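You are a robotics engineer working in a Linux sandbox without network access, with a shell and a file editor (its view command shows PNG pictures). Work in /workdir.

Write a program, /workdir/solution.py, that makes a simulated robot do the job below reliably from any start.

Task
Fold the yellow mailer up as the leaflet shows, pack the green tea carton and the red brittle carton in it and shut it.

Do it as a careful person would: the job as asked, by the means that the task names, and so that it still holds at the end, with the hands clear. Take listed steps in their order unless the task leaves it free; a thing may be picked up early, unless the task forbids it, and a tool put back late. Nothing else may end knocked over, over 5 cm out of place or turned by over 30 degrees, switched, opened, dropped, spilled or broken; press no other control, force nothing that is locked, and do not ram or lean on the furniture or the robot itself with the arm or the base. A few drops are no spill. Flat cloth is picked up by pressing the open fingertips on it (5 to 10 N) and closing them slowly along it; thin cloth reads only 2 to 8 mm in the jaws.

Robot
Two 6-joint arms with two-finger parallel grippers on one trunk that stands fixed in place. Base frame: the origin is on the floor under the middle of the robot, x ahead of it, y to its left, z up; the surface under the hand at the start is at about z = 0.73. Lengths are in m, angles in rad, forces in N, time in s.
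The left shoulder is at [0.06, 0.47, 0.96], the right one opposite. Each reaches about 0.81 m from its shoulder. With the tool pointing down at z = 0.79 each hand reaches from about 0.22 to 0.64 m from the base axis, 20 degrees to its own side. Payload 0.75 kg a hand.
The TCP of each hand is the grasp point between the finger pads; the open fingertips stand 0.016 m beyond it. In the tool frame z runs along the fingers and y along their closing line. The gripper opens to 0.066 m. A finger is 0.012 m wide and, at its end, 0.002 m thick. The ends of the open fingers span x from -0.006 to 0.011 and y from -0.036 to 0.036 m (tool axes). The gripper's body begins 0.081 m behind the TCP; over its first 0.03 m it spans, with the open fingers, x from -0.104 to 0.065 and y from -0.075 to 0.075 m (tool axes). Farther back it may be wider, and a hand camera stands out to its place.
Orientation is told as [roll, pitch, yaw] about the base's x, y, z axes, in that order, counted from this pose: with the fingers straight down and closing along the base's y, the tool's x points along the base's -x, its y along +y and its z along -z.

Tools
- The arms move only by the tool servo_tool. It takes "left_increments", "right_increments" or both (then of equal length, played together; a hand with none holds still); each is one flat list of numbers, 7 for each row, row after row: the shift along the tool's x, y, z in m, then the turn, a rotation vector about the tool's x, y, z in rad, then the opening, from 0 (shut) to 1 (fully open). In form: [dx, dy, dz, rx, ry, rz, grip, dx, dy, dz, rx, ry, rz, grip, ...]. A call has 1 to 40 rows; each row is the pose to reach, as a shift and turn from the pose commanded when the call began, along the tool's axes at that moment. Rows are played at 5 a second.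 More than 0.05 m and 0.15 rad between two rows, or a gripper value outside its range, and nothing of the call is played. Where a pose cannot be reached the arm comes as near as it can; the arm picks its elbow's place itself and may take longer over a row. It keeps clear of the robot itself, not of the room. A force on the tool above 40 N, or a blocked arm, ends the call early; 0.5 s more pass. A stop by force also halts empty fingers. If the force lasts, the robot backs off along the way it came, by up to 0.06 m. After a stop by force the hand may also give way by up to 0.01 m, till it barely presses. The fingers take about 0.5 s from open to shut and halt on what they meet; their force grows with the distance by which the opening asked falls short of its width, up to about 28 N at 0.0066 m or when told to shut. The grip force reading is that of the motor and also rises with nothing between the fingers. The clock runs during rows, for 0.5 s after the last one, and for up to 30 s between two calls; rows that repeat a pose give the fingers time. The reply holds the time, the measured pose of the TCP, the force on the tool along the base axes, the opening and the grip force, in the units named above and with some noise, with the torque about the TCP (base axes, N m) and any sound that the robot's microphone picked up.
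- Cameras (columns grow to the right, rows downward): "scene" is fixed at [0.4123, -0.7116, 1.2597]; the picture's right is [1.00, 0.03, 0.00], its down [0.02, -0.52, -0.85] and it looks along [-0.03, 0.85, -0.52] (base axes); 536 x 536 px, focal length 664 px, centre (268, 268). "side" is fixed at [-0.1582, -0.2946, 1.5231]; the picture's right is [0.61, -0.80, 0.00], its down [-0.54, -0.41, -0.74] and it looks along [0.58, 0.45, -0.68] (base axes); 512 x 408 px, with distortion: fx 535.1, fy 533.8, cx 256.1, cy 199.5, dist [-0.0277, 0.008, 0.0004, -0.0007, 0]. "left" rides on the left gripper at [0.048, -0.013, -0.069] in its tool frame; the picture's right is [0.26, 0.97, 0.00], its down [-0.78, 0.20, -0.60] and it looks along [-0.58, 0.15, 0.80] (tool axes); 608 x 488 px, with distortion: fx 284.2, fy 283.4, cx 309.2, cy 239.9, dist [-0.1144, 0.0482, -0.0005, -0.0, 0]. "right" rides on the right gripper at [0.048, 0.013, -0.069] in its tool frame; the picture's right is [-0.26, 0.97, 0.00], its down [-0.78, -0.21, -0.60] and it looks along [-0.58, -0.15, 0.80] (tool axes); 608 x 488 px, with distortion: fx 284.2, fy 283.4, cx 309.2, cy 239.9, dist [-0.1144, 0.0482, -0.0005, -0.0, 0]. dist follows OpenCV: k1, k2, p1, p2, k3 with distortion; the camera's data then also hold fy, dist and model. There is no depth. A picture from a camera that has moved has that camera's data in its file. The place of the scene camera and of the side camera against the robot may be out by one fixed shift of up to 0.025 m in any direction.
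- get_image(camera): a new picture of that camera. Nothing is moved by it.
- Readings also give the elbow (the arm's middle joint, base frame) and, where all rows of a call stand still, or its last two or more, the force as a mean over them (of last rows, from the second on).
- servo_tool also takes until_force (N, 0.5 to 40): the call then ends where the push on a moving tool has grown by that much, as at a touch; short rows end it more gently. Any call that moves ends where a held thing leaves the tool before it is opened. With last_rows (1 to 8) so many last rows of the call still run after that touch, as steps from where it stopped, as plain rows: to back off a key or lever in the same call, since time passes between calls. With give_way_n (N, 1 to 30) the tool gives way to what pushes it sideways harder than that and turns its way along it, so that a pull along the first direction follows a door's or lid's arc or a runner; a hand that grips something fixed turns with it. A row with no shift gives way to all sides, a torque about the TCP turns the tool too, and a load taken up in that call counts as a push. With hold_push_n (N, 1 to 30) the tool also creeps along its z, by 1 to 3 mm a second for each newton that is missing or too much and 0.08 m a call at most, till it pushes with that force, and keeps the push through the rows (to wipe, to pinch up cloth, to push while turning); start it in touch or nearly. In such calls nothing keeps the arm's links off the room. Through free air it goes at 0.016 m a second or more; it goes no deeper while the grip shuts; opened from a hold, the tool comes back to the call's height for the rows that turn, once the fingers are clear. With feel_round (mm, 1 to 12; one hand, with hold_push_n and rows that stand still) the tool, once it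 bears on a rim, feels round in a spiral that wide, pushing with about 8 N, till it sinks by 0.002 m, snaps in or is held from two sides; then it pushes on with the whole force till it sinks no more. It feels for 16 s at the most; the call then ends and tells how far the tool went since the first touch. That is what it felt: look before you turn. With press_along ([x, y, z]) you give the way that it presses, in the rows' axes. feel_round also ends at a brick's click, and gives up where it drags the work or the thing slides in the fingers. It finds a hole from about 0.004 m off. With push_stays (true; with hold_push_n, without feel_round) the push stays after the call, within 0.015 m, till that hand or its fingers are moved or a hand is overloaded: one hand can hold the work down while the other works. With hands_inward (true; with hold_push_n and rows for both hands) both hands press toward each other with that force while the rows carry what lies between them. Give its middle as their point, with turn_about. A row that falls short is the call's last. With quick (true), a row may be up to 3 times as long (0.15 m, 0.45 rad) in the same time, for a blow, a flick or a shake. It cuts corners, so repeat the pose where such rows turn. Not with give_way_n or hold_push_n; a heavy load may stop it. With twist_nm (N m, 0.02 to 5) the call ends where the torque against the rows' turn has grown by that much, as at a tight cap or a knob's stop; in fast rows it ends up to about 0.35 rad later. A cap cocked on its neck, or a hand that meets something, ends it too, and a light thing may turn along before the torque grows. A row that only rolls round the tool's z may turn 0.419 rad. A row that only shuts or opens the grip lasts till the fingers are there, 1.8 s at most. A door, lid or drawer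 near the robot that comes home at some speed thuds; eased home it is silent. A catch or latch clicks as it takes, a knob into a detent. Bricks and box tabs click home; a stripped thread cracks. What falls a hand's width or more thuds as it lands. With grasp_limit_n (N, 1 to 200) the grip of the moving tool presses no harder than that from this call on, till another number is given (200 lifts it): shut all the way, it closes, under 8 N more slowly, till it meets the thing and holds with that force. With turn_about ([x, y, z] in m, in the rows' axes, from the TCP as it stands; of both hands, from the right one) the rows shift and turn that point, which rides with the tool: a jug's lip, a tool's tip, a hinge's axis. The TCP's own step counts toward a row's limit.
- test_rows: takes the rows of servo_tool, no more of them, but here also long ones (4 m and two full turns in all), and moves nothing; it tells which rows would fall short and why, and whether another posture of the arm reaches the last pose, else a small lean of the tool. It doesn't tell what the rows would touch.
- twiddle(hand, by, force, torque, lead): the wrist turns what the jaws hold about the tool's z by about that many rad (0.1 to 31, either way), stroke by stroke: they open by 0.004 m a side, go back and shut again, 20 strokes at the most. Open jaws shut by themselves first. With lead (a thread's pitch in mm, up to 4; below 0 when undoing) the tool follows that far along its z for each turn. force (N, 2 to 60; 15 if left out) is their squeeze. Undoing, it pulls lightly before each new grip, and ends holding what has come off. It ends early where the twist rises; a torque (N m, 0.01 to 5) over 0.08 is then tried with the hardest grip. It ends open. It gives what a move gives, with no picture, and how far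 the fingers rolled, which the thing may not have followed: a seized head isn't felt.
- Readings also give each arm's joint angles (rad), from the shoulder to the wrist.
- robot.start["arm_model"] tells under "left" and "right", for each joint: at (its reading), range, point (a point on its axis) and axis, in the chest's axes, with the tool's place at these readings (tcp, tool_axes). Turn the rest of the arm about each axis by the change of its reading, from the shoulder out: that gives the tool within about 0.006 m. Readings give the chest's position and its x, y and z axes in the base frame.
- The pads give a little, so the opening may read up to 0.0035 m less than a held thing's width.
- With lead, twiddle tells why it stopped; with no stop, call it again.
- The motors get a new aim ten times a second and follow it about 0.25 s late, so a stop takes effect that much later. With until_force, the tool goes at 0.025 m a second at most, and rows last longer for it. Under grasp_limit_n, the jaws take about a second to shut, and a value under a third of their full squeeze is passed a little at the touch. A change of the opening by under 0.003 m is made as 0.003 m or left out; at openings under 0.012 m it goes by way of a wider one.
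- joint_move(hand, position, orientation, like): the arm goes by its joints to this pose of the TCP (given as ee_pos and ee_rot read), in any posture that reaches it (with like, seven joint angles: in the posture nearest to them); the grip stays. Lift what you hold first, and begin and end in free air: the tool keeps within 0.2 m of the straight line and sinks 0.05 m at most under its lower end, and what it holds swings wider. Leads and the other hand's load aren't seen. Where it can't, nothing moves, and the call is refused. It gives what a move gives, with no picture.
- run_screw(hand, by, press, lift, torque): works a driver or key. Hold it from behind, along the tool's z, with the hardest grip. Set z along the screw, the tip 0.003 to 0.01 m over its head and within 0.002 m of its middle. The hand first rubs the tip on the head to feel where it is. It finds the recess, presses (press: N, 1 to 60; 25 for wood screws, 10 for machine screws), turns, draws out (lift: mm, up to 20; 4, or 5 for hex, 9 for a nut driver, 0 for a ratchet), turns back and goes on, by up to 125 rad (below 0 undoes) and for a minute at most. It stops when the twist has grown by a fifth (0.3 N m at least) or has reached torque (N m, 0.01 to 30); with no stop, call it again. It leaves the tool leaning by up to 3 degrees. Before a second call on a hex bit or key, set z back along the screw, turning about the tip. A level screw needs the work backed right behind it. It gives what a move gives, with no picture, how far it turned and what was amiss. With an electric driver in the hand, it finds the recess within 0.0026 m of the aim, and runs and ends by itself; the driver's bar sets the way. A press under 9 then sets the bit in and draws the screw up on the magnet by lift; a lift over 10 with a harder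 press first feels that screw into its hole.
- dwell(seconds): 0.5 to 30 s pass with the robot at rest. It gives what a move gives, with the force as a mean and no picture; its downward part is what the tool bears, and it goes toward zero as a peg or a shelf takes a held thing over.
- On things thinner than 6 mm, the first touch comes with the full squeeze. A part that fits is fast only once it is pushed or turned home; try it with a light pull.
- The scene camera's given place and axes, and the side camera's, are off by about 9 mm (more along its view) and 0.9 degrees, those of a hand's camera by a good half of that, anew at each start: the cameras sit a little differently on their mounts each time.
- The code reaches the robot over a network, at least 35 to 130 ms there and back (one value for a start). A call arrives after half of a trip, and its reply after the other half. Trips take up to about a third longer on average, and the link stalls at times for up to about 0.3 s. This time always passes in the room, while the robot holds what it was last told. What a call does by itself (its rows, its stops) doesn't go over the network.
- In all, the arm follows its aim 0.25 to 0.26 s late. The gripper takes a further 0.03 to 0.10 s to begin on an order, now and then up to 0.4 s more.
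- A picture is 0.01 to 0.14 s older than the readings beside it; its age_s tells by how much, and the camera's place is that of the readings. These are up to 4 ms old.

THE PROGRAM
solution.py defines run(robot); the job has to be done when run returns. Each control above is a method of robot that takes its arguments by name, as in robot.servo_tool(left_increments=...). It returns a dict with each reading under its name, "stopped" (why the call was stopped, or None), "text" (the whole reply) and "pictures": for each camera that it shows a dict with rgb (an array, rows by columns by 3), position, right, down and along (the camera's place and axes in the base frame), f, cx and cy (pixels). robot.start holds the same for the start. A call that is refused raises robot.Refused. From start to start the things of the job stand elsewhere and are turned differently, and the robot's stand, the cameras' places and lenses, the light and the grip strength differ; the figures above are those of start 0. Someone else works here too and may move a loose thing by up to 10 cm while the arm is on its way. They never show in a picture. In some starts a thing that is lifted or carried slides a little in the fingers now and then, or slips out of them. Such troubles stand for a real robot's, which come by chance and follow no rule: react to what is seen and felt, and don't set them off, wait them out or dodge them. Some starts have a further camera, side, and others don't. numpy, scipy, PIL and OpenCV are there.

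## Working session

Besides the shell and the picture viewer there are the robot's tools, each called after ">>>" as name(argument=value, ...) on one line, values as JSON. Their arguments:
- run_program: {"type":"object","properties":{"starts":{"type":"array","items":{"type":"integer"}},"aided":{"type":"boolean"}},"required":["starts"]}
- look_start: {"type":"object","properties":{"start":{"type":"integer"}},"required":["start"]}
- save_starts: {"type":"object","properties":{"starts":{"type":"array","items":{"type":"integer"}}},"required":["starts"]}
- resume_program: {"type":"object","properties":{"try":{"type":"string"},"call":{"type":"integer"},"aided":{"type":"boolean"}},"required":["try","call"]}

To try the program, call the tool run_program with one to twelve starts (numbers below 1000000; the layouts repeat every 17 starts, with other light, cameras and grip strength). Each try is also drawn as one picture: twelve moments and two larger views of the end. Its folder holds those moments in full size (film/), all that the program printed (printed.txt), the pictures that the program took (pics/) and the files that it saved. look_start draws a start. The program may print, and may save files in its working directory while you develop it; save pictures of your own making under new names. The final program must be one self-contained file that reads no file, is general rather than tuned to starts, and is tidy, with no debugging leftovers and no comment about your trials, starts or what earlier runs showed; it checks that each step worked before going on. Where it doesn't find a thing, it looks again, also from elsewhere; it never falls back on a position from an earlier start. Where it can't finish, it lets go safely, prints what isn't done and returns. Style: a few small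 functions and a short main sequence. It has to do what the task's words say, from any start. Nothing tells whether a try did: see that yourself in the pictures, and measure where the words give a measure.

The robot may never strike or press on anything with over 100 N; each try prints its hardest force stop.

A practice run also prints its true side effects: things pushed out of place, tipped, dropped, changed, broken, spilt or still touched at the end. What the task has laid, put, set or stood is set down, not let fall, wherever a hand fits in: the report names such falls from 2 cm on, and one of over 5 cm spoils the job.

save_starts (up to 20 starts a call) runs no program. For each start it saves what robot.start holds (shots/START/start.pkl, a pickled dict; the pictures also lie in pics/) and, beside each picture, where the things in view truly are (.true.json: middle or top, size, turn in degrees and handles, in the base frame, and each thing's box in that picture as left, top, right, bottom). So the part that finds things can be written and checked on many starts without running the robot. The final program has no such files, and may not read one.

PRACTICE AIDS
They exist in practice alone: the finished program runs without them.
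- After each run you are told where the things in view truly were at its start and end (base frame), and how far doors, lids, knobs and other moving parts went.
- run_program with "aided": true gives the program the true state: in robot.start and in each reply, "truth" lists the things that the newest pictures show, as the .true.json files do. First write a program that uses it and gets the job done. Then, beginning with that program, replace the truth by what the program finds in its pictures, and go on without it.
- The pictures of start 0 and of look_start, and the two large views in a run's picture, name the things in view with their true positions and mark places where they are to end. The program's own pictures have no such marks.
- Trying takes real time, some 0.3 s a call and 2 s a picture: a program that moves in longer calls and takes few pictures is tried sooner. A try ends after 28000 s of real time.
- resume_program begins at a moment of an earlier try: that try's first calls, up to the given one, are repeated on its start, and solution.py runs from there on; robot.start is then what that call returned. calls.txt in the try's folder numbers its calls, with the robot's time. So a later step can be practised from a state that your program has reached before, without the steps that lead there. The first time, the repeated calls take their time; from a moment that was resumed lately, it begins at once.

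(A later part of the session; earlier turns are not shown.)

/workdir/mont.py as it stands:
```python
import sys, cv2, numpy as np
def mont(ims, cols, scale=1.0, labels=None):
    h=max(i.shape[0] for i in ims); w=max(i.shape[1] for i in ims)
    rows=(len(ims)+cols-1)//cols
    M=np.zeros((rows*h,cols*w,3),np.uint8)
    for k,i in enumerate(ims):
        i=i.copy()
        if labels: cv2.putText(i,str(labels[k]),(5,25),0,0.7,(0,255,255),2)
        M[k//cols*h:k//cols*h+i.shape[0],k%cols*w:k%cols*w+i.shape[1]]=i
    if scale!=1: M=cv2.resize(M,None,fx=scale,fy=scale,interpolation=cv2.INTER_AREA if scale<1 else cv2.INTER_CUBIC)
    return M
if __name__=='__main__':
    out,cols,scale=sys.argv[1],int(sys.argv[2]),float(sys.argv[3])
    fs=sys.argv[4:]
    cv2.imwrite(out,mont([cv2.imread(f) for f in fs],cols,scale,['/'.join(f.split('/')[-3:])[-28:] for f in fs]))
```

```bash
cd /workdir && cat p/d_cell.py p/f_fold.py
```

```text
# ---------------------------------------------------------------- the cell

class Cell:
    """The robot and what is known of the mailer."""

    def __init__(self, robot):
        self.robot, self.reply = robot, robot.start
        self.arms = {side: Arm(robot.start, side) for side in SIDES}
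        self.place, self.angles = None, dict.fromkeys(CREASES, 0.)
        self.fixed = {name: camera_pose(picture) for name, picture in robot.start['pictures'].items() if name not in SIDES}

    def view(self, camera, doubt=(0.002, 0.005)):
        picture = self.robot.get_image(camera=camera)['pictures'][camera]
        frame = self.fixed[camera] if camera in self.fixed else self.arms[camera].where() @ self.arms[camera].mount
        return View(picture, frame, doubt)

    def frames(self, **changes):
        return panel_frames(self.place, {**self.angles, **changes})

    def move(self, carrying=False, options=None, **keys):
        """Takes one hand or both through their keys."""
        routes = {side: self.arms[side].route(way) for side, way in keys.items()}
        while any(routes.values()):
            count = min(40, max(map(len, routes.values())))
            rows = {side: (route + route[-1:] * count)[:count] for side, route in routes.items() if route}
            numbers = {side + '_increments': self.arms[side].increments(rows[side]) for side in rows}
            self.reply = self.robot.servo_tool(**numbers, **(options or {}))
            for arm in self.arms.values():
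                arm.read(self.reply)
            stop = self.reply['stopped']
            if stop:
                for side in rows:
                    self.arms[side].restart()
                if carrying or 'left the tool' not in stop:
                    raise Trouble(stop)
                count = int(re.search(r'row (\d+)', self.reply['text']).group(1))
            routes = {side: routes[side][count:] for side in rows}
            if stop:
                routes = {side: self.arms[side].rejoin(route or rows[side][-1:]) for side, route in routes.items()}


# ---------------------------------------------------------------- calibration

FLAT = dict.fromkeys(CREASES, 0.)
RIGID = np.full(6 + len(CREASES), 1e-6)
NARROWING = (0.02, 0.014, 0.01, 0.006, 0.004, 0.0025, 0.0015, 0.0015)
CALIBRATION_POSES = (((0.02, 0.14, 0.19), -80, 25, 180), ((0, 0.13, 0.09), -90, 35, 115), ((0.04, 0.14, 0.08), -85, 45, -130),
                     ((-0.01, 0.15, 0.11), -140, 20, -155), ((0.06, 0.14, 0.07), -100, 62, -100), ((0.02, 0.15, 0.11), -75, 18, 140))
Sighting = namedtuple('Sighting', 'side joints camera weights')


def place_camera(view, place, search):
    """The pose of a view's camera in the frame of the flat blank, and the weights of its errors."""
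    starts = [place] + ([seek([view], FLAT)] if search else [])
    best = max((fit([view], start, FLAT, RIGID, NARROWING) for start in starts), key=lambda found: found.score)
    if best.score < 15 or best.share < 0.5:
        raise Trouble('the flat mailer is not seen clearly')
    spread = np.linalg.inv(best.information[-6:, -6:]) + np.diag(np.repeat([0.0004, 0.002], 3) ** 2)
    return inv(best.place) @ best.cameras[0], np.linalg.cholesky(np.linalg.inv(spread)).T


def adjust_arms(cell, sightings, mounts, place):
    """Finds the joint offsets, the camera mounts and the blank's place that explain the sightings."""
    spread = np.r_[np.tile([.015, .015, .015, .05, .04, .05, .004, .004, .009, .008, .008, .008], 2), .03, .03, .05]

    def misses(scaled):
        values = scaled * spread
        for (side, arm), own in zip(cell.arms.items(), values[:24].reshape(2, 12)):
            arm.offsets, arm.mount = own[:6], mounts[side] @ pose(own[6:9], exp(own[9:]))
        cell.place = moved(place, np.r_[values[24:26], 0, 0, 0, values[26]])
        return np.concatenate([scaled] + [
            weights @ gap(cell.arms[side].forward(joints + cell.arms[side].offsets) @ cell.arms[side].mount, cell.place @ camera)
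            for side, joints, camera, weights in sightings])
    before = {side: arm.offsets for side, arm in cell.arms.items()}
    left_over = misses(least_squares(misses, np.zeros(len(spread)), loss='soft_l1', f_scale=2).x)[len(spread):]
    for side, arm in cell.arms.items():
        arm.goal = arm.goal + arm.offsets - before[side]
    return np.sqrt(np.mean(left_over.reshape(-1, 6) ** 2, axis=1))


def calibrate(cell):
    """Looks at the flat blank from several poses to learn where the hands truly are. Gives the views."""
    mounts = {side: arm.mount for side, arm in cell.arms.items()}
    place = cell.place = seek([cell.view(camera) for camera in (*cell.fixed, *SIDES)], FLAT)
    middle = pose([np.clip(place[0, 3], 0.32, 0.36), np.clip(place[1, 3], 0.08, 0.13), TABLE])
    sightings, views = [], []
    for number, (tip, *posture) in enumerate(CALIBRATION_POSES):
        cell.move(**{side: [key(side, middle, np.array(tip) * 1000, *posture, grip=1, step=None)] for side in SIDES})
        for side, arm in cell.arms.items():
            view = cell.view(side, (0.012, 0.05) if number < 2 else (0.005, 0.02))
            try:
                sightings.append(Sighting(side, arm.joints, *place_camera(view, cell.place, number < 2)))
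                views.append(view)
            except Trouble:
                print('no sighting', number, side); continue
        misfit = adjust_arms(cell, sightings, mounts, place)
    print('misfit', misfit.round(1))
    for view, sighting in zip(views, sightings):
        view.frame = cell.place @ sighting.camera
    return views


# ---------------------------------------------------------------- folding

UP = np.array([0., 0., 1.])
SPRING_BACK = 25


def swung(panel, point, angles):
    """Where a point of the flat blank (mm) lies in the mailer's frame at these crease angles."""
    return apply(panel_frames(np.eye(4), angles)[panel], np.array(point) / 1000) * 1000


def away(cell, side, distance=0.06):
    """Keys that ease a hand's push and draw it straight back along its fingers."""
    arm = cell.arms[side]
    here = arm.forward(arm.goal)
    return [Key(here @ pose((0, 0, -back)), arm.grip, np.zeros(3), 0.03) for back in (0, distance)]


def press(cell, side, x, y, toward, lean, spin, grip=0., force=22):
    """Keys that hold the blank down with the fingertips."""
    def at(height, **more):
        return key(side, cell.place, (x, y + (height - BOARD) * np.tan(np.radians(lean)) / 2, height), toward, lean, spin, grip, **more)
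    return [at(90, step=None), at(12, step=30), at(BOARD, step=5), at(BOARD, push=-UP * force)]


def drag(cell, target, x):
    """Slides the blank over the table under the fingertips of both hands."""
    def at(side, place, height, push=(0, 0, 0), step=12):
        tip = apply(place, np.array([x, SIDES[side] * 130, height]) / 1000)
        return key(side, pose(tip), (0, 0, 0), -90, 25 if side == 'left' else 42, 180, push=push, step=step)
    here = cell.place
    cell.move(**{side: [at(side, here, 90, step=None)] for side in SIDES})
    ways = {side: [at(side, here, 14, step=38), at(side, here, BOARD, step=4), at(side, here, BOARD, -UP * 7)] for side in SIDES}
    for side, way in ways.items():
        shift = (at(side, target, 0).pose - at(side, here, 0).pose)[:3, 3] * (1, SIDES[side], 1)
        pull = 2.5 * shift / max(np.linalg.norm(shift), 0.01) - UP * 7
        for part in np.linspace(0, 1, 13)[1:]:
            change = part * gap(target, here)
            way.append(at(side, pose(here[:3, 3] + change[:3], exp(change[3:]) @ here[:3, :3]), BOARD, pull, 30))
        way += [way[-1], at(side, target, BOARD, -UP * 4), at(side, target, BOARD), at(side, target, 90, step=30)]
    cell.move(**ways)
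    cell.place = target


def pry(cell, side, edge, hinge, toward, angle, force):
    """Bends a flat flap up by pushing on its cut edge with one fingertip, along the flap."""
    edge, hinge = np.array([*edge, 0.]), np.array([*hinge, 0.])
    length = np.linalg.norm(edge - hinge)
    out = (edge - hinge) / length

    def at(tip, push=(0, 0, 0), step=5, lean=4):
        return key(side, cell.place, tip, toward, lean, 180, 1, 1, push, step)

    def arc(degrees, share=1., beyond=1):
        along = out * np.cos(np.radians(degrees)) + UP * np.sin(np.radians(degrees))
        return at(hinge + along * (length + beyond), -along * force * share, 5 if beyond == 1 else 15, np.interp(degrees, (0, 50), (4, 12)))
    way = [at(edge + out * 12 + UP * 70, step=None), at(edge + out * 12 + UP * 4, step=20), at(edge + out * 5, step=3),
           at(edge + out, -out * 2 - UP, 2), at(edge + out, -out * force - UP)]
    cell.move(**{side: way + [arc(degrees) for degrees in range(0, angle + 1, 4)]}); say(cell, 'pried', side)
    cell.move(**{side: [arc(angle, 0.5), arc(angle, 0), arc(angle, 0, 30)]})


def push_front_wall(cell, angle, wait):
    slope = np.array([np.sin(np.radians(16.5)), 0, -np.cos(np.radians(16.5))])

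    def at(wall, shift=(0, 0, 0), force=0., step=12):
        hinge, along = np.array([-56.5, -35, 1]), np.array([-np.cos(np.radians(wall)), 0, np.sin(np.radians(wall))])
        tip = hinge + along * 64.5 + np.interp(wall, (50, 74), (9, 17)) * (slope if wall < 74 else -along) + shift
        frame = cell.place @ pose(tip / 1000) @ about((-1, 0, 0), np.interp(wall, (60, 110), (0, 15)))
        return key('left', frame, (0, 0, 0), 0, 12, 180, 1, 1, -along * force, step)
    now = cell.angles['front wall']
    way = [at(now, (-14, 0, 30), step=20), at(now, (-12, 0, 0)), at(now, step=4)]
    way += [at(wall, force=np.interp(wall, (40, 60), (3, 0)), step=7) for wall in np.linspace(now, 74, 9)]
    way += [at(wall) for wall in np.linspace(74, angle, 7)[1:]] + [at(angle)] * 5 * wait
    cell.move(left=way); say(cell, 'over', 'left')
    cell.move(left=[at(wall, step=20) for wall in np.linspace(angle, 74, 5)] + [at(74, (-5, 0, 55), step=25)])


def swing_lid(cell, angle, wait):
    def at(wall, y, lean, z=0., lid=None, step=14):
        angles = {'back wall': wall, 'lid': min(10, wall / 4) if lid is None else lid}
        frame = cell.place @ pose(swung('lid', (160, y, z), angles) / 1000) @ about((0, -1, 0), min(1.2 * wall, 78))
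        return key('left', frame, (0, 0, 0), -95, lean, 180, 1, 1, step=step)
    way = [at(0, 175, 55, 50, step=None), at(0, 152, 55, 3), at(0, 104, 55, 2.5, step=8), at(10, 92, 62, step=8), at(22, 80, 74), at(38, 70, 86)]
    way += [at(wall, 70, 88) for wall in np.linspace(38, angle, 8)[1:]] + [at(angle, 70, 88)] * 5 * wait
    cell.move(left=way); say(cell, 'swung', 'left')
    way = [at(wall, 70, 88, -10, 0, 25) for wall in np.linspace(angle, angle / 2, 4)]
    cell.move(left=way + [at(angle / 2, 175, 88, -15, 0, step=30)])


def push_back_wall(cell, angle, wait):
    now = cell.angles['back wall']

    def at(wall, y=68, z=-2., step=14):
        tip = swung('back wall', (np.interp(wall, (90, 125), (140, 110)), y, z), {'back wall': wall})
        return key('left', cell.place, tip, -103, np.interp(wall, (100, 160), (82, 48)), -108, step=step)
    way = [at(now + 10, 200, -35, None), at(now, 170, -22, 30), at(now, z=-16, step=20)]
    way += [at(wall) for wall in np.linspace(now, angle, 12)] + [at(angle)] * 5 * wait
    cell.move(left=way); say(cell, 'over', 'left')
    way = [at(wall, step=22) for wall in np.linspace(angle, angle / 2, 6)]
    cell.move(left=way + [at(angle / 2, 180, -12, 30)])


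def pinch_front_wall(cell, side, height=0., grip=0., force=12., **more):
    return key(side, cell.place, (-56.5, 42, 42 + height), -90, 32, -90, grip, push=-UP * force, **more)


def take_front_wall(cell, side):
    return [pinch_front_wall(cell, side, 60, 0.7, 0, step=None), pinch_front_wall(cell, side, 0, 0.7, 0, step=20),
            *[pinch_front_wall(cell, side, 0, grip, 0) for grip in (0.3, 0, 0, 0)], pinch_front_wall(cell, side)]


def leave_front_wall(cell, side):
    return [pinch_front_wall(cell, side, 0, grip, 0) for grip in (0, 0.3, 0.6, 0.6)] + [pinch_front_wall(cell, side, 60, 0.6, 0, step=25)]


def behind_back_wall(cell, side, wall, gap=0., y=70, **more):
    return key(side, cell.place, swung('back wall', (108, y, -2 - gap), {'back wall': wall}), -113, 70, -90, **more)


def push_ear(cell, side, end, angle, wait):
    wall, ear, sign = end + ' wall', f'left {end} ear', 1 if end == 'back' else -1
    height, lean = (12, 53) if end == 'back' else (25, 58)

    def at(turn, z=0., step=10, shift=(0, 0, 0)):
        tip = swung(ear, (sign * (56.5 + height), 132, z), {wall: cell.angles[wall], ear: turn})
        return key(side, cell.place, tip + shift, -90 + sign * np.interp(turn, (60, 150), (0, 18)), lean, 180, step=step)
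    now = cell.angles[f'{side} {end} ear']
    way = [at(now, -18, None, (0, 60, 70)), at(now, -18, 30, (0, 25, 0)), at(now, -18, 15)]
    way += [at(turn, np.interp(turn, (0, 90, 150), (-6, -1, -4))) for turn in np.linspace(now, angle, 11)[1:]]
    cell.move(**{side: way + way[-1:] * 5 * wait}); say(cell, 'ear over', side)
    way = [at(turn, -3, 18) for turn in np.linspace(angle, angle / 2, 5)]
    cell.move(**{side: way + [at(angle / 2, -3, 35, (0, 90, 60))]})


def chain_point(outer, top, reach, z=0.):
    angles = {'left outer wall': outer, 'left wall top': top / 2, 'left inner wall': top / 2}
    return swung('left inner wall', (0, 165 + reach, z), angles)


def raise_side(cell, side, wait):
    other = OTHER[side]

    def at(tip, step=14):
        return key(side, cell.place, tip + np.array([-12, 0, 0]), -90, 50, 180, 1, 1, step=step)

    def holding(degrees, force):
        held = pinch_front_wall(cell, other, force=force)
        tilt = cell.place @ about((SIDES[side], 0, 0), degrees, (0, -SIDES[side] * 93, 0)) @ inv(cell.place)
        return held._replace(pose=pose(UP * degrees / 1000) @ tilt @ held.pose, step=0.005)
    cell.move(**{side: [at((0, 250, 60), None), at((0, 250, 4))], other: [holding(0, 0), holding(6, 0)]}); say(cell, 'lifted', side)
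    cell.move(**{side: [at((0, 192, 4), 10)]}); say(cell, 'under', side)
    cell.move(**{other: [holding(0, 0), holding(0, 12)]}); say(cell, 'down', side)
    way = [at(chain_point(outer, np.interp(outer, (0, 90), (10, 30)), 24)) for outer in np.linspace(0, 90, 10)]
    way += [at(chain_point(92, 45, 22))] * 5 * wait
    cell.move(**{side: way}); say(cell, 'up', side)
    rest = chain_point(45, 15, 22, -12)
    cell.move(**{side: [at(chain_point(70, 30, 22), 20), at(rest, 20), at(rest + (0, 75, 25), 25)]})


def roll_side(cell, side):
    def jaws(inner, outer, step=9, grip=None):
        inner, outer = np.array(inner[-2:]), np.array(outer[-2:])
        across = inner - outer
        lean = np.degrees(np.arctan2(across[1], -across[0]))
        tilt = about((0, -1, 0), np.interp(lean, (30, 55), (22, 8)))
        frame = cell.place @ pose(np.array([-8, *(inner + outer) / 2]) * (1, SIDES[side], 1) / 1000) @ tilt
        return key(side, frame, (0, 0, 0), -90, lean, 180, min(1, np.linalg.norm(across) / 66) if grip is None else grip, step=step)

    def leading(tip, step=12):
        return jaws(tip, tip + np.array([0, 38, -54]), step)
    outer, top = cell.angles[side + ' outer wall'], cell.angles[side + ' wall top'] + cell.angles[side + ' inner wall']
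    start = chain_point(outer, top, 42, -16)
    way = [leading(start + (0, 30, 30), 25), leading(start, 20)]
    way += [leading(chain_point(*angles, 44, -1)) for angles in np.linspace((outer, top), (91, 42), 6)]
    cell.move(**{side: way}); say(cell, 'upright', side)
    way = [jaws(chain_point(90, turn, 46, -1), (95, np.interp(turn, (42, 90, 120, 150, 180), (50, 42, 31, 23, 20)))) for turn in np.linspace(50, 150, 11)]
    cell.move(**{side: way}); say(cell, 'down', side)
    other = OTHER[side]
    cell.move(**{other: leave_front_wall(cell, other) + [behind_back_wall(cell, other, 75, 25, 190, step=None)]}); look(cell, 'left FW', ('scene',))
    cell.move(**{other: [behind_back_wall(cell, other, 75, 15, step=25), behind_back_wall(cell, other, 92, step=5)]}); say(cell, 'pushed', other)
    cell.move(**{side: [jaws((84, 20), (95, 20), 5, grip) for grip in (0.3, 0.1, 0, 0, 0, 0)]}); say(cell, 'squeeze', side)
    cell.move(**{side: [jaws((84, 20), (95, 20), grip=0.4)] * 4}); say(cell, 'open', side)
    here = cell.arms[side].forward(cell.arms[side].goal)
    cell.move(**{side: [Key(here @ pose((0, 0, -0.09)), 0.4, np.zeros(3), 0.02)]}); say(cell, 'out', side)
    cell.move(**{other: [behind_back_wall(cell, other, 75, 15, step=8), behind_back_wall(cell, other, 75, 25, 190, step=25)]}); say(cell, 'free', other)
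```

```bash
cd /workdir && cat p/c_see.py p/dev.py p/x6.py
```

```text
# ---------------------------------------------------------------- seeing the mailer

NAMES = list(PANELS)
Edges = namedtuple('Edges', 'panel points outward joins')
Fit = namedtuple('Fit', 'score share place angles cameras information')


def lineage(name):
    return lineage(PANELS[name].parent) + [name] if name else []


def sides_of(outline):
    """Start, end and outward normal of each side of an outline."""
    starts = np.array(outline, float)
    ends = np.roll(starts, -1, axis=0)
    turning = np.sign(np.sum(starts[:, 0] * ends[:, 1] - starts[:, 1] * ends[:, 0]))
    return starts, ends, unit(ends - starts)[:, ::-1] * (turning, -turning)


def make_edges(spacing=4):
    """Points along the panels' outlines and the floor's slots, with the panel that each is joined to."""
    slots = [[(a * 18, b * 84.3), (a * 41.3, b * 84.3), (a * 41.3, b * 89.2), (a * 18, b * 89.2)]
             for a in (1, -1) for b in (1, -1)]
    loops = [(index, panel.outline, 1) for index, panel in enumerate(PANELS.values())] + [(0, slot, -1) for slot in slots]
    found = []
    for index, outline, sign in loops:
        for start, end, normal in zip(*sides_of(outline)):
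            count = int(np.linalg.norm(end - start) / spacing)
            for point in start + np.outer((np.arange(count) + 0.5) / max(count, 1), end - start):
                beyond = [other for other, panel in enumerate(PANELS.values())
                          if cv2.pointPolygonTest(np.float32(panel.outline), tuple(point + 0.7 * normal), False) > 0]
                joins = -2 if sign < 0 else beyond[0] if beyond else -1
                found.append((index, np.r_[point, BOARD / 2] / 1000, np.r_[sign * normal, 0], joins))
    return Edges(*map(np.array, zip(*found)))


EDGES = make_edges()
HULLS = [sides_of(cv2.convexHull(np.float32(panel.outline))[:, 0] / 1000) for panel in PANELS.values()]
HANGS_ON = np.array([[crease in lineage(name) for crease in CREASES] for name in NAMES])


def first_hit(frames, eye, points):
    """Along the ray to each point: how far behind the point the first panel lies, and which it is."""
    parts = np.full((len(NAMES), len(points)), np.inf)
    for name, frame in frames.items():
        index = NAMES.index(name)
        starts, _, normals = HULLS[index]
        origin, rays = apply(inv(frame), eye), (points - eye) @ frame[:3, :3]
        part = (BOARD / 2000 - origin[2]) / (rays[:, 2] + 1e-12)
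        spots = origin[:2] + part[:, None] * rays[:, :2]
        inside = (spots @ normals.T < np.sum(starts * normals, axis=1)).all(axis=1) & (part > 0)
        parts[index, inside] = part[inside]
    behind = (parts.min(axis=0) - 1) * np.linalg.norm(points - eye, axis=1)
    return behind, np.where(np.isfinite(behind), parts.argmin(axis=0), -3)


def disc(radius):
    return cv2.getStructuringElement(cv2.MORPH_ELLIPSE, (2 * radius + 1, 2 * radius + 1))


class View:
    """A picture, what its pixels show, the pose of its camera and the doubt in that pose."""

    def __init__(self, picture, frame, doubt):
        self.frame, self.doubt = frame, np.repeat(doubt, 3)
        self.focal = np.array([picture['f'], picture.get('fy', picture['f'])])
        self.centre, self.distortion = np.array([picture['cx'], picture['cy']]), picture.get('dist', [0] * 5)
        rgb = np.float32(picture['rgb'])
        smooth = cv2.GaussianBlur(rgb, (0, 0), 1.2)
        self.red, self.green, self.blue = np.moveaxis(smooth / (smooth.sum(axis=2, keepdims=True) + 12), 2, 0)
        self.yellow = (self.green - self.blue > 0.17) & (self.red > self.green - 0.06)
        grey = np.uint8((np.abs(self.red - self.blue) < 0.11) & (np.abs(self.red - self.green) < 0.1))
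        self.hidden = cv2.dilate(cv2.morphologyEx(grey, cv2.MORPH_OPEN, disc(5)), disc(4)) > 0
        yellowness = cv2.GaussianBlur(rgb[..., 1] - rgb[..., 2], (0, 0), 0.8)
        weight = cv2.dilate(np.uint8(self.yellow), disc(2)) * ~self.hidden / (cv2.dilate(yellowness, disc(3)).clip(0) + 15)
        self.slopes = np.dstack([cv2.Sobel(yellowness, -1, *way) / 4 * weight for way in ((1, 0), (0, 1))])

    def project(self, points, frame=None):
        """Pixels of points in the base frame; far outside the picture for those not ahead of the camera."""
        local = apply(inv(self.frame if frame is None else frame), points)
        flat = local[..., :2] / np.maximum(local[..., 2:], 1e-4)
        square = np.sum(flat ** 2, axis=-1, keepdims=True).clip(0, 4)
        k1, k2, p1, p2, _ = self.distortion
        flat = flat * (1 + k1 * square + k2 * square ** 2 + 2 * flat.clip(-2, 2) @ [[p2], [p1]]) + square * [p2, p1]
        return (flat * self.focal + self.centre).clip(-9000, 9000)

    def sample(self, image, pixels, outside=0):
        pixels = np.float32(pixels)
        return cv2.remap(np.float32(image) if image.dtype == bool else image, pixels.reshape(-1, *pixels.shape[-2:]),
                         None, cv2.INTER_LINEAR, borderValue=outside).reshape(*pixels.shape[:-1], *image.shape[2:])

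    def outline(self, frames, camera):
        """The mailer's edges that the camera should show: panel, place, outward direction and more."""
        eye = camera[:3, 3]
        edges = Edges(*(column[np.isin(EDGES.panel, [NAMES.index(name) for name in frames])] for column in EDGES))
        every = np.array([frames.get(name, np.zeros((4, 4))) for name in NAMES])
        stack = every[edges.panel]
        points = np.einsum('nij,nj->ni', stack[:, :3, :3], edges.points) + stack[:, :3, 3]
        outward, faces = np.einsum('nij,nj->ni', stack[:, :3, :3], edges.outward), stack[:, :3, 2]
        rays, along = unit(points - eye), np.cross(faces, outward)
        across, facing = unit(np.cross(along, rays)), np.sum(faces * rays, axis=1)
        across *= np.sign(np.sum(across * outward, axis=1))[:, None]
        behind, met = first_hit(frames, eye, points + 0.0035 * across)
        crease = edges.joins >= 0
        shown = (first_hit(frames, eye, points - 0.0015 * outward)[0] > -0.002) & (np.abs(facing) > 0.1)
        shown &= (edges.joins == -2) | (behind > 0.003)
        shown &= ~crease | (facing * np.sum(every[edges.joins, :3, 2] * rays, axis=1) < 0)
        points = points + BOARD / 2000 * np.where(crease[:, None], across, -np.sign(facing)[:, None] * faces)
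        either = (met >= 0) & (edges.joins != -2) & (crease | (np.sum(outward * rays, axis=1) > -0.2))
        shown &= self.sample(self.hidden, self.project(points, camera), 1) < 0.1
        return [column[shown] for column in (edges.panel, points, across, along, either)]

    def match(self, frames, camera, reach):
        """Seeks each edge within reach (m) in the picture.

        Gives the panels, the points, how the pixel miss changes as a point moves, the miss, the pixels
        per metre, each edge's weight and how clearly it was found.
        """
        panels, points, across, along, either = self.outline(frames, camera)
        if not len(points):
            return panels, points, points, *np.zeros((4, 0))
        pixels = self.project(points, camera)
        change = np.stack([self.project(points + step, camera) - pixels for step in np.eye(3) * 1e-4], axis=2) / 1e-4
        tangent = np.einsum('nij,nj->ni', change, along)
        normal = unit(tangent)[:, ::-1] * (1, -1)
        scale = np.einsum('ni,nij,nj->n', normal, change, across)
        normal, scale = normal * np.sign(scale)[:, None], np.abs(scale)
        window = np.clip(reach * scale, 1.5, 45)[:, None]
        steps = np.arange(-1.3 * window.max() - 1, 1.3 * window.max() + 1, 0.6)
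        slopes = self.sample(self.slopes, pixels[:, None] + steps[:, None] * normal[:, None])
        drop = -np.sum(slopes * normal[:, None], axis=2)
        drop = np.where(either[:, None], np.abs(drop), drop.clip(0)) * (drop / (np.linalg.norm(slopes, axis=2) + 1e-6)) ** 6
        peaks = (drop >= np.roll(drop, 1, axis=1)) & (drop >= np.roll(drop, -1, axis=1))
        clear = peaks * np.clip((drop - 0.03) / np.where(either, 0.08, 0.2)[:, None], 0, 1) * np.exp(-(steps / window) ** 2)
        best, rows = (clear * (1 + drop)).argmax(axis=1).clip(1, len(steps) - 2), np.arange(len(points))
        before, peak, after = (drop[rows, best + side] for side in (-1, 0, 1))
        miss = steps[best] + 0.3 * np.clip((before - after) / np.minimum(before - 2 * peak + after, -1e-6), -1, 1)
        weight = np.minimum(1, np.linalg.norm(tangent, axis=1) * 0.004 / 6)
        return panels, points, np.einsum('ni,nij->nj', normal, change), miss, scale, weight, clear[rows, best]


def rate(views, cameras, frames, reach):
    """How well the pictures bear out the mailer's edges, and the share of them that is found."""
    matches = [view.match(frames, camera, reach) for view, camera in zip(views, cameras)]
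    found, sought = sum(match[5] @ match[6] for match in matches), sum(match[5].sum() for match in matches)
    return found - 0.3 * sought, found / (sought + 5)


def fit(views, place, angles, doubt, reaches, unknown=()):
    """Fits the mailer's place, its creases and the cameras' poses to the edges in the views.

    The doubt is that of the place (6 numbers) and of the creases; panels on unknown creases are left out.
    """
    spread = np.concatenate([doubt] + [view.doubt for view in views])
    state, first = np.zeros(len(spread)), len(doubt)

    def model():
        bent = {name: angles[name] + np.degrees(change) for name, change in zip(CREASES, state[6:])}
        frames = panel_frames(moved(place, state[:6]), bent)
        cameras = [moved(view.frame, change) for view, change in zip(views, state[first:].reshape(-1, 6))]
        return bent, frames, {name: frames[name] for name in NAMES if not set(lineage(name)) & set(unknown)}, cameras
    for reach in reaches:
        _, frames, known, cameras = model()
        hinges = np.array([apply(frames[name], np.r_[PANELS[name].hinge, BOARD / 2] / 1000) for name in CREASES])
        axes = np.array([frames[name][:3, :3] @ PANELS[name].axis for name in CREASES])
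        blocks = []
        for index, (view, camera) in enumerate(zip(views, cameras)):
            panels, points, sense, miss, scale, weight, clear = view.match(known, camera, reach)
            rows = np.zeros((len(points), len(state)))
            rows[:, :6] = np.c_[sense, np.cross(points - frames['floor'][:3, 3], sense)]
            rows[:, 6:first] = np.einsum('ni,nci->nc', sense, np.cross(axes, points[:, None] - hinges)) * HANGS_ON[panels]
            rows[:, first + 6 * index:][:, :6] = -np.c_[sense, np.cross(points - camera[:3, 3], sense)]
            noise = np.hypot(0.4, scale * reach / 4)
            blocks.append((rows / noise[:, None], miss / noise, weight * np.sqrt(clear) / 3))
        rows, misses, weights = (np.concatenate(column) for column in zip(*blocks))
        change = np.zeros(len(state))
        for _ in range(6):
            weighted = rows.T * weights / (1 + (misses - rows @ change) ** 2)
            information = weighted @ rows + np.diag(spread ** -2.)
            change = np.linalg.solve(information, weighted @ misses - state / spread ** 2)
        state += change
    bent, frames, known, cameras = model()
    score, share = rate(views, cameras, known, 0.002)
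    return Fit(score - np.sum((state / spread) ** 2) / 2, share, frames['floor'], bent, cameras, information)


def seek(views, angles):
    """The place on the table at which the mailer, folded as it is, covers the most yellow."""
    lattice = np.mgrid[-117:290:18, -225:226:18].reshape(2, -1).T
    points = []
    for name, frame in panel_frames(np.eye(4), angles).items():
        starts, _, normals = HULLS[NAMES.index(name)]
        inside = (lattice / 1000 @ normals.T < np.sum(starts * normals, axis=1)).all(axis=1)
        points += list(apply(frame, np.pad(lattice[inside] / 1000, ((0, 0), (0, 1)))))
    votes = [np.float32(2 * view.yellow - 1) * ~view.hidden for view in views]
    best = (0, 0.36, 0.14, 0)
    for shifts, turns in ((np.linspace(-0.18, 0.18, 19), np.arange(-90, 91, 10)), (np.linspace(-0.02, 0.02, 9), np.arange(-10, 11, 2))):
        spots = np.array([(best[1] + x, best[2] + y, 0) for x in shifts for y in shifts])
        found = []
        for degrees in best[3] + turns:
            spread = spots[:, None] + apply(on_table(0, 0, degrees), points)
            cover = sum(view.sample(vote, view.project(spread)).mean(axis=1) for view, vote in zip(views, votes))
            found.append((cover.max(), *spots[cover.argmax(), :2], degrees))
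        best = max(found)
    if best[0] < 0.1:
        raise Trouble('the mailer is not in sight')
    return on_table(*best[1:])


# ---------------------------------------------------------------- seeing the table and the cartons

GRID_STEP = 0.003
GRID = np.mgrid[0.1:0.85:GRID_STEP, -0.35:0.75:GRID_STEP].transpose(1, 2, 0)
Carton = namedtuple('Carton', 'name side size')
CARTONS = (Carton('red brittle carton', 'right', np.array([0.110, 0.042, 0.017])),
           Carton('green tea carton', 'left', np.array([0.105, 0.044, 0.019])))


def from_above(view, mask, height=0.):
    """A mask of the picture, laid out over the grid at a height above the table."""
    return view.sample(mask, view.project(np.dstack([GRID, np.full(GRID.shape[:2], TABLE + height)]))) > 0.5


def carton_mask(view, carton):
    if carton.name.startswith('red'):
        mask = view.red - 2 * view.green + view.blue > 0.24
    else:
        mask = (view.green - view.red > 0.13) & (view.green > view.blue - 0.02)
    return cv2.morphologyEx(np.uint8(mask), cv2.MORPH_OPEN, disc(1))


def free_table(views, place):
    """The grid's cells that some view shows as bare table, or as covered by a carton or the blank alone."""
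    free = np.zeros(GRID.shape[:2], np.uint8)
    for view in views:
        wood = ~view.hidden & ~view.yellow & (view.red - view.blue > 0.11) & (view.red - view.green > 0.04)
        free |= from_above(view, wood | (carton_mask(view, CARTONS[0]) | carton_mask(view, CARTONS[1])).astype(bool))
    for panel in PANELS.values():
        corners = apply(place, np.pad(np.array(panel.outline) / 1000, ((0, 0), (0, 1))))[:, :2]
        cv2.fillPoly(free, [np.int32((corners - GRID[0, 0]) / GRID_STEP)[:, ::-1]], 1)
    return cv2.morphologyEx(free, cv2.MORPH_CLOSE, disc(2))


def carton_corners(carton, place):
    return apply(place, np.mgrid[-0.5:1, -0.5:1, 0:2].reshape(3, -1).T * carton.size)


def fit_carton(view, carton, mask, place):
    """Fits the carton's silhouette to the patch of its colour. Gives the mean miss (m) and the place."""
    corners = view.project(carton_corners(carton, place))
    near = cv2.fillConvexPoly(np.zeros_like(mask), cv2.convexHull(np.int32(corners)), 1)
    count, labels = cv2.connectedComponents(mask)
    pixels = np.argwhere(np.isin(labels, np.unique(labels[(near & mask) > 0])))[:, ::-1]
    if len(pixels) < 40:
        return np.inf, place
    ways = np.array([(np.cos(turn), np.sin(turn)) for turn in np.linspace(0, 2 * np.pi, 48, endpoint=False)])
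    outermost = pixels[(pixels @ ways.T).argmax(axis=0)]
    cut_off = view.sample(view.hidden, outermost + 3 * ways, 1) > 0.5
    scale = view.focal[0] / np.linalg.norm(place[:3, 3] - view.frame[:3, 3])

    def misses(change):
        model = view.project(carton_corners(carton, moved(place, np.r_[change[:2], 0, 0, 0, change[2]])))
        miss = (np.sum(outermost * ways, axis=1) + 0.5 - (model @ ways.T).max(axis=0)) / scale
        return np.where(cut_off, miss.clip(0), miss)
    change = least_squares(misses, np.zeros(3), x_scale=(1, 1, 20), loss='soft_l1', f_scale=0.001).x
    miss = np.abs(misses(change)).mean() + 0.006 * cut_off.mean() + 0.7 / scale
    return miss, moved(place, np.r_[change[:2], 0, 0, 0, change[2]])


def find_carton(views, carton, height=0.):
    """The carton's place (the middle of its underside) if it lies flat at this height, else None."""
    found = [(0.008, None)]
    for view in views:
        mask = carton_mask(view, carton)
        plan = cv2.morphologyEx(np.uint8(from_above(view, mask > 0, height + carton.size[2] / 2)), cv2.MORPH_CLOSE, disc(3))
        for contour in cv2.findContours(plan, cv2.RETR_EXTERNAL, cv2.CHAIN_APPROX_SIMPLE)[0]:
            middle, (width, length), degrees = cv2.minAreaRect(contour[..., ::-1].copy())
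            if 0.06 < max(width, length) * GRID_STEP < 0.17 and 0.025 < min(width, length) * GRID_STEP < 0.1:
                start = on_table(*GRID[0, 0] + np.array(middle) * GRID_STEP, degrees + 90 * (length > width))
                found.append(fit_carton(view, carton, mask, pose((0, 0, height)) @ start))
    return min(found, key=lambda candidate: candidate[0])[1]
# ---- development helpers
import pickle, time, os
np.set_printoptions(precision=1, suppress=True, linewidth=200)
class Spy:
    "counts calls and logs pictures"
    def __init__(s, robot, n=0): s.r = robot; s.start = robot.start; s.Refused = robot.Refused; s.n = n; s.known = {}; s.note(robot.start); s.t0 = time.time()
    def note(s, r):
        s.fresh = [t['name'] for t in r.get('truth', [])]
        for t in r.get('truth', []): s.known[t['name']] = t
    def __getattr__(s, k):
        def f(**kw):
            r = getattr(s.r, k)(**kw); s.n += 1; s.note(r)
            extra = [l for l in r['text'].split('\n') if l and not l.startswith(('t:', 'left_', 'right_', 'chest', 'left joints', 'right joints'))]
            if extra and k != 'get_image': print('TEXT', s.n, extra)
            return r
        return f
def short(n): return ''.join(w[0] for w in n.split()).upper() if ' ' in n else n
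def use_truth(cell, place=True):
    K = cell.robot.known; m = K['yellow mailer']
    if place: cell.place = on_table(*m['centre'][:2], m['yaw'] + 90)
    for n in CREASES:
        if 'yellow mailer ' + n in K: cell.angles[n] = K['yellow mailer ' + n]['now']
def say(cell, label='', side=None):
    K = cell.robot.known; m = K.get('yellow mailer'); s = ''
    if side:
        a = cell.arms[side]; t = [.003, 0, .016]; p = apply(inv(cell.place) @ a.where(), t)*1000
        s = f"tip {p} err {p - apply(inv(cell.place) @ a.forward(a.goal), t)*1000} w {a.width*1000:.0f}"
    ang = ' '.join(f"{short(n)}{'' if 'yellow mailer '+n in cell.robot.fresh else '?'} {K['yellow mailer '+n]['now']:.{int(abs(K['yellow mailer '+n]['now']) < 10)}f}" for n in CREASES if abs(K.get('yellow mailer '+n, {'now': 0})['now']) > 0.45)
    print(cell.robot.n, f"t{cell.reply['t']:.0f}", label, s, m and f"| {np.array(m['centre'][:2])*1000} {m['yaw']+90:.0f}{' tilt %.0f' % m['tilt'] if m['tilt'] > .5 else ''} |", ang, flush=True)
def keep(cell, name):
    if 'dump' in dir(type(cell.robot.r)): return
    d = {k: v for k, v in cell.__dict__.items() if k not in ('robot', 'arms')}
    pickle.dump((d, {h: a.__dict__ for h, a in cell.arms.items()}, cell.robot.n, cell.robot.known), open(name + '.state', 'wb')); print('STATE', name, 'at call', cell.robot.n)
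def back(robot, path):
    d, arms, n, known = pickle.load(open(path, 'rb')); cell = Cell.__new__(Cell); cell.__dict__.update(d); cell.arms = {}
    for h in arms: cell.arms[h] = Arm.__new__(Arm); cell.arms[h].__dict__.update(arms[h])
    cell.robot = Spy(robot, n); cell.robot.known = {**known, **cell.robot.known}
    return cell


def from_old(robot, path, n):
    d = pickle.load(open(path, 'rb')); st = pickle.load(open(f'/workdir/shots/{n}/start.pkl', 'rb'))
    class R: start = st
    cell = Cell(R); cell.robot = Spy(robot, d['n']); cell.reply = d['last']; cell.robot.note(d['last'])
    for h, a in cell.arms.items():
        a.read(d['last']); a.offsets = d['off'][h]; a.mount = d['mount'][h]; a.command = d['cmd'][h]; a.goal = a.solve(a.command, a.joints)[0] + a.offsets; a.grip = d['grip'][h]
    cell.place = d['M']; return cell
def peek(cell, *cams, label='peek'):
    for c in cams: cell.robot.get_image(camera=c)
    say(cell, label)


def look(cell, label='look', cams=('scene', 'left', 'right')):
    for c in cams: cell.robot.get_image(camera=c)
    use_truth(cell); say(cell, label)
def s0(cell):
    drag(cell, on_table(0.33, 0.09, 0), 25); look(cell, 'dragged', ('scene',))
    cell.move(right=press(cell, 'right', 180, 115, -60, 38, 90)); say(cell, 'hold', 'right')
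    pry(cell, 'left', (187, 138), (187, 82), -90, 48, 8); look(cell, 'wing', ('scene', 'left')); keep(cell, 'wing')
def s1(cell):
    cell.move(right=away(cell, 'right') + press(cell, 'right', -35, 70, -65, 45, -90)); say(cell, 'hold', 'right')
    swing_lid(cell, 100, 4); look(cell, 'lid'); keep(cell, 'lid')
def s2(cell):
    cell.move(right=away(cell, 'right', .12))
    drag(cell, on_table(0.367, 0.09, 0), 0); look(cell, 'dragged', ('scene',))
    cell.move(left=[key('left', cell.place, (-120, 25, 100), 0, 4, 180, 1, 1, step=None)])
    cell.move(right=press(cell, 'right', 28, 73, -85, 45, 180)); say(cell, 'hold', 'right'); keep(cell, 'held')
def s3(cell):
    pry(cell, 'left', (-121, -35), (-56.5, -35), 0, 48, 15); look(cell, 'pried', ('scene', 'left')); assert cell.angles['front wall'] > 10
    push_front_wall(cell, 155, 5); look(cell, 'front'); keep(cell, 'front')
def s4(cell):
    cell.move(right=away(cell, 'right', .1) + press(cell, 'right', 5, 175, -90, 45, -90, 1)); say(cell, 'hold', 'right')
    cell.move(left=[key('left', cell.place, (20, 200, 130), -90, 40, -140, step=None)])
    push_back_wall(cell, 152, 5); look(cell, 'back'); keep(cell, 'walls')
def s5(cell, side):
    o = OTHER[side]
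    cell.move(**{o: away(cell, o, .1) + take_front_wall(cell, o)}); say(cell, 'pinch', o); look(cell, 'pinched', ('scene',)); cell.held = cell.place
    for end in ('front', 'back'): push_ear(cell, side, end, 156, 4); say(cell, end, side)
    look(cell, 'ears'); keep(cell, side + '_ears')
def s6(cell, side):
    raise_side(cell, side, 3); look(cell, 'raised'); keep(cell, side + '_raised')
def s7(cell, side):
    roll_side(cell, side); look(cell, 'rolled'); keep(cell, side + '_done')
def run(robot):
    cell = back(robot, '/workdir/runs/027_start9/left_raised.state')
    s7(cell, 'left')
```

```bash
cd /workdir && cat rep.py && wc -l sim.py && cat lib.py && ls runs runs/027_start9 runs/028_start9 && ls start0/pics
```

```text
"replica harness: python3 rep.py experiment.py 'code'"
import sim, sys, glob
for f in sorted(glob.glob('/workdir/p/[a-w]_*.py')) + ['/workdir/p/dev.py', sys.argv[1]]: exec(compile(open(f).read(), f, 'exec'))
def new(n=9, **k):
    global r, cell
    r = sim.Robot(n, **k); cell = Cell(Spy(r)); use_truth(cell); return cell
def save(name): pickle.dump((r.dump(), {h: a.__dict__ for h, a in cell.arms.items()}, {k: v for k, v in cell.__dict__.items() if k not in ('robot', 'arms')}), open(f'/workdir/v/{name}.rep', 'wb'))
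def load(name, **k):
    new(**k); x, arms, d = pickle.load(open(f'/workdir/v/{name}.rep', 'rb')); r.load(x); cell.__dict__.update(d); cell.robot.note(r.start)
    for h in arms: cell.arms[h].__dict__.update(arms[h])
    return cell
def setup(place=(.367, .09, 0), latch=(), **ang):
    new(place=place); full = {short(n): n for n in CREASES}
    for h in latch:
        for n, a in (('outer wall', 90), ('wall top', 90), ('inner wall', 90), ('front ear', 90), ('back ear', 90)): ang.setdefault(short(h + ' ' + n), a)
        r.d.eq_active[r.m.equality(h + ' tab').id] = 1
    for k, a in ang.items():
        i = r.names.index(full[k]); r.d.qpos[r.ci[i]] = np.radians(a); r.rest[:, i] = np.radians(a)
    r.step(.5); cell.robot.note(r.reply()); use_truth(cell); r.hits = {}
sheet = dict(n=250)
def hits(): print("   HITS", {k: round(float(v), 1) for k, v in r.hits.items()}); r.hits = {}
try: exec(sys.argv[2])
finally:
    if r.frames: r.sheet(**sheet)
    else: cv2.imwrite('/workdir/v/s.png', np.zeros((8, 8, 3), 'u1'))
    hits()
174 sim.py
"loads the program parts for offline work"
import glob as _g, pickle, json, sys, time
for _f in sorted(_g.glob('/workdir/p/[a-w]_*.py')) + ['/workdir/p/dev.py']: exec(compile(open(_f).read(), _f, 'exec'))
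from mont import mont
import geo
def load_pic(path):
    c = json.load(open(path[:-4] + '.json')); c['rgb'] = cv2.imread(path)[..., ::-1].copy(); return c
def draw(view, rgb, frames, camera, reach=.002):
    im = cv2.resize(rgb[..., ::-1], None, fx=2, fy=2); im[cv2.resize(np.uint8(view.hidden), None, fx=2, fy=2) > 0] //= np.uint8([1, 2, 2])
    m = view.match(frames, camera, reach)
    for p, c in zip(view.project(m[1], camera), m[6]): cv2.circle(im, tuple(np.int32((p*2+.5)*8)), 14, (0, 255, 0) if c > .5 else (0, 0, 255), -1, shift=3)
    return im
runs:
002_start7
003_start14
004_start1
004_start13
005_start9
006_start9
007_start9
008_start9
009_start9
010_start9
011_start9
012_start9
013_start9
014_start9
015_start0
016_start9
017_start9
018_start9
019_start9
020_start9
021_start9
022_start9
023_start9
024_start9
025_start9
026_start9
027_start9
028_start9
029_start0
029_start12
029_start14
029_start2
029_start5
029_start6

runs/027_start9:
calls.txt
film
film.png
left_ears.state
left_raised.state
pics
printed.txt
solution.py

runs/028_start9:
calls.txt
film
film.png
left_done.state
left_held.state
pics
printed.txt
solution.py
000_left.json
000_left.png
000_right.json
000_right.png
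000_scene.json
000_scene.png
000_side.json
000_side.png
```

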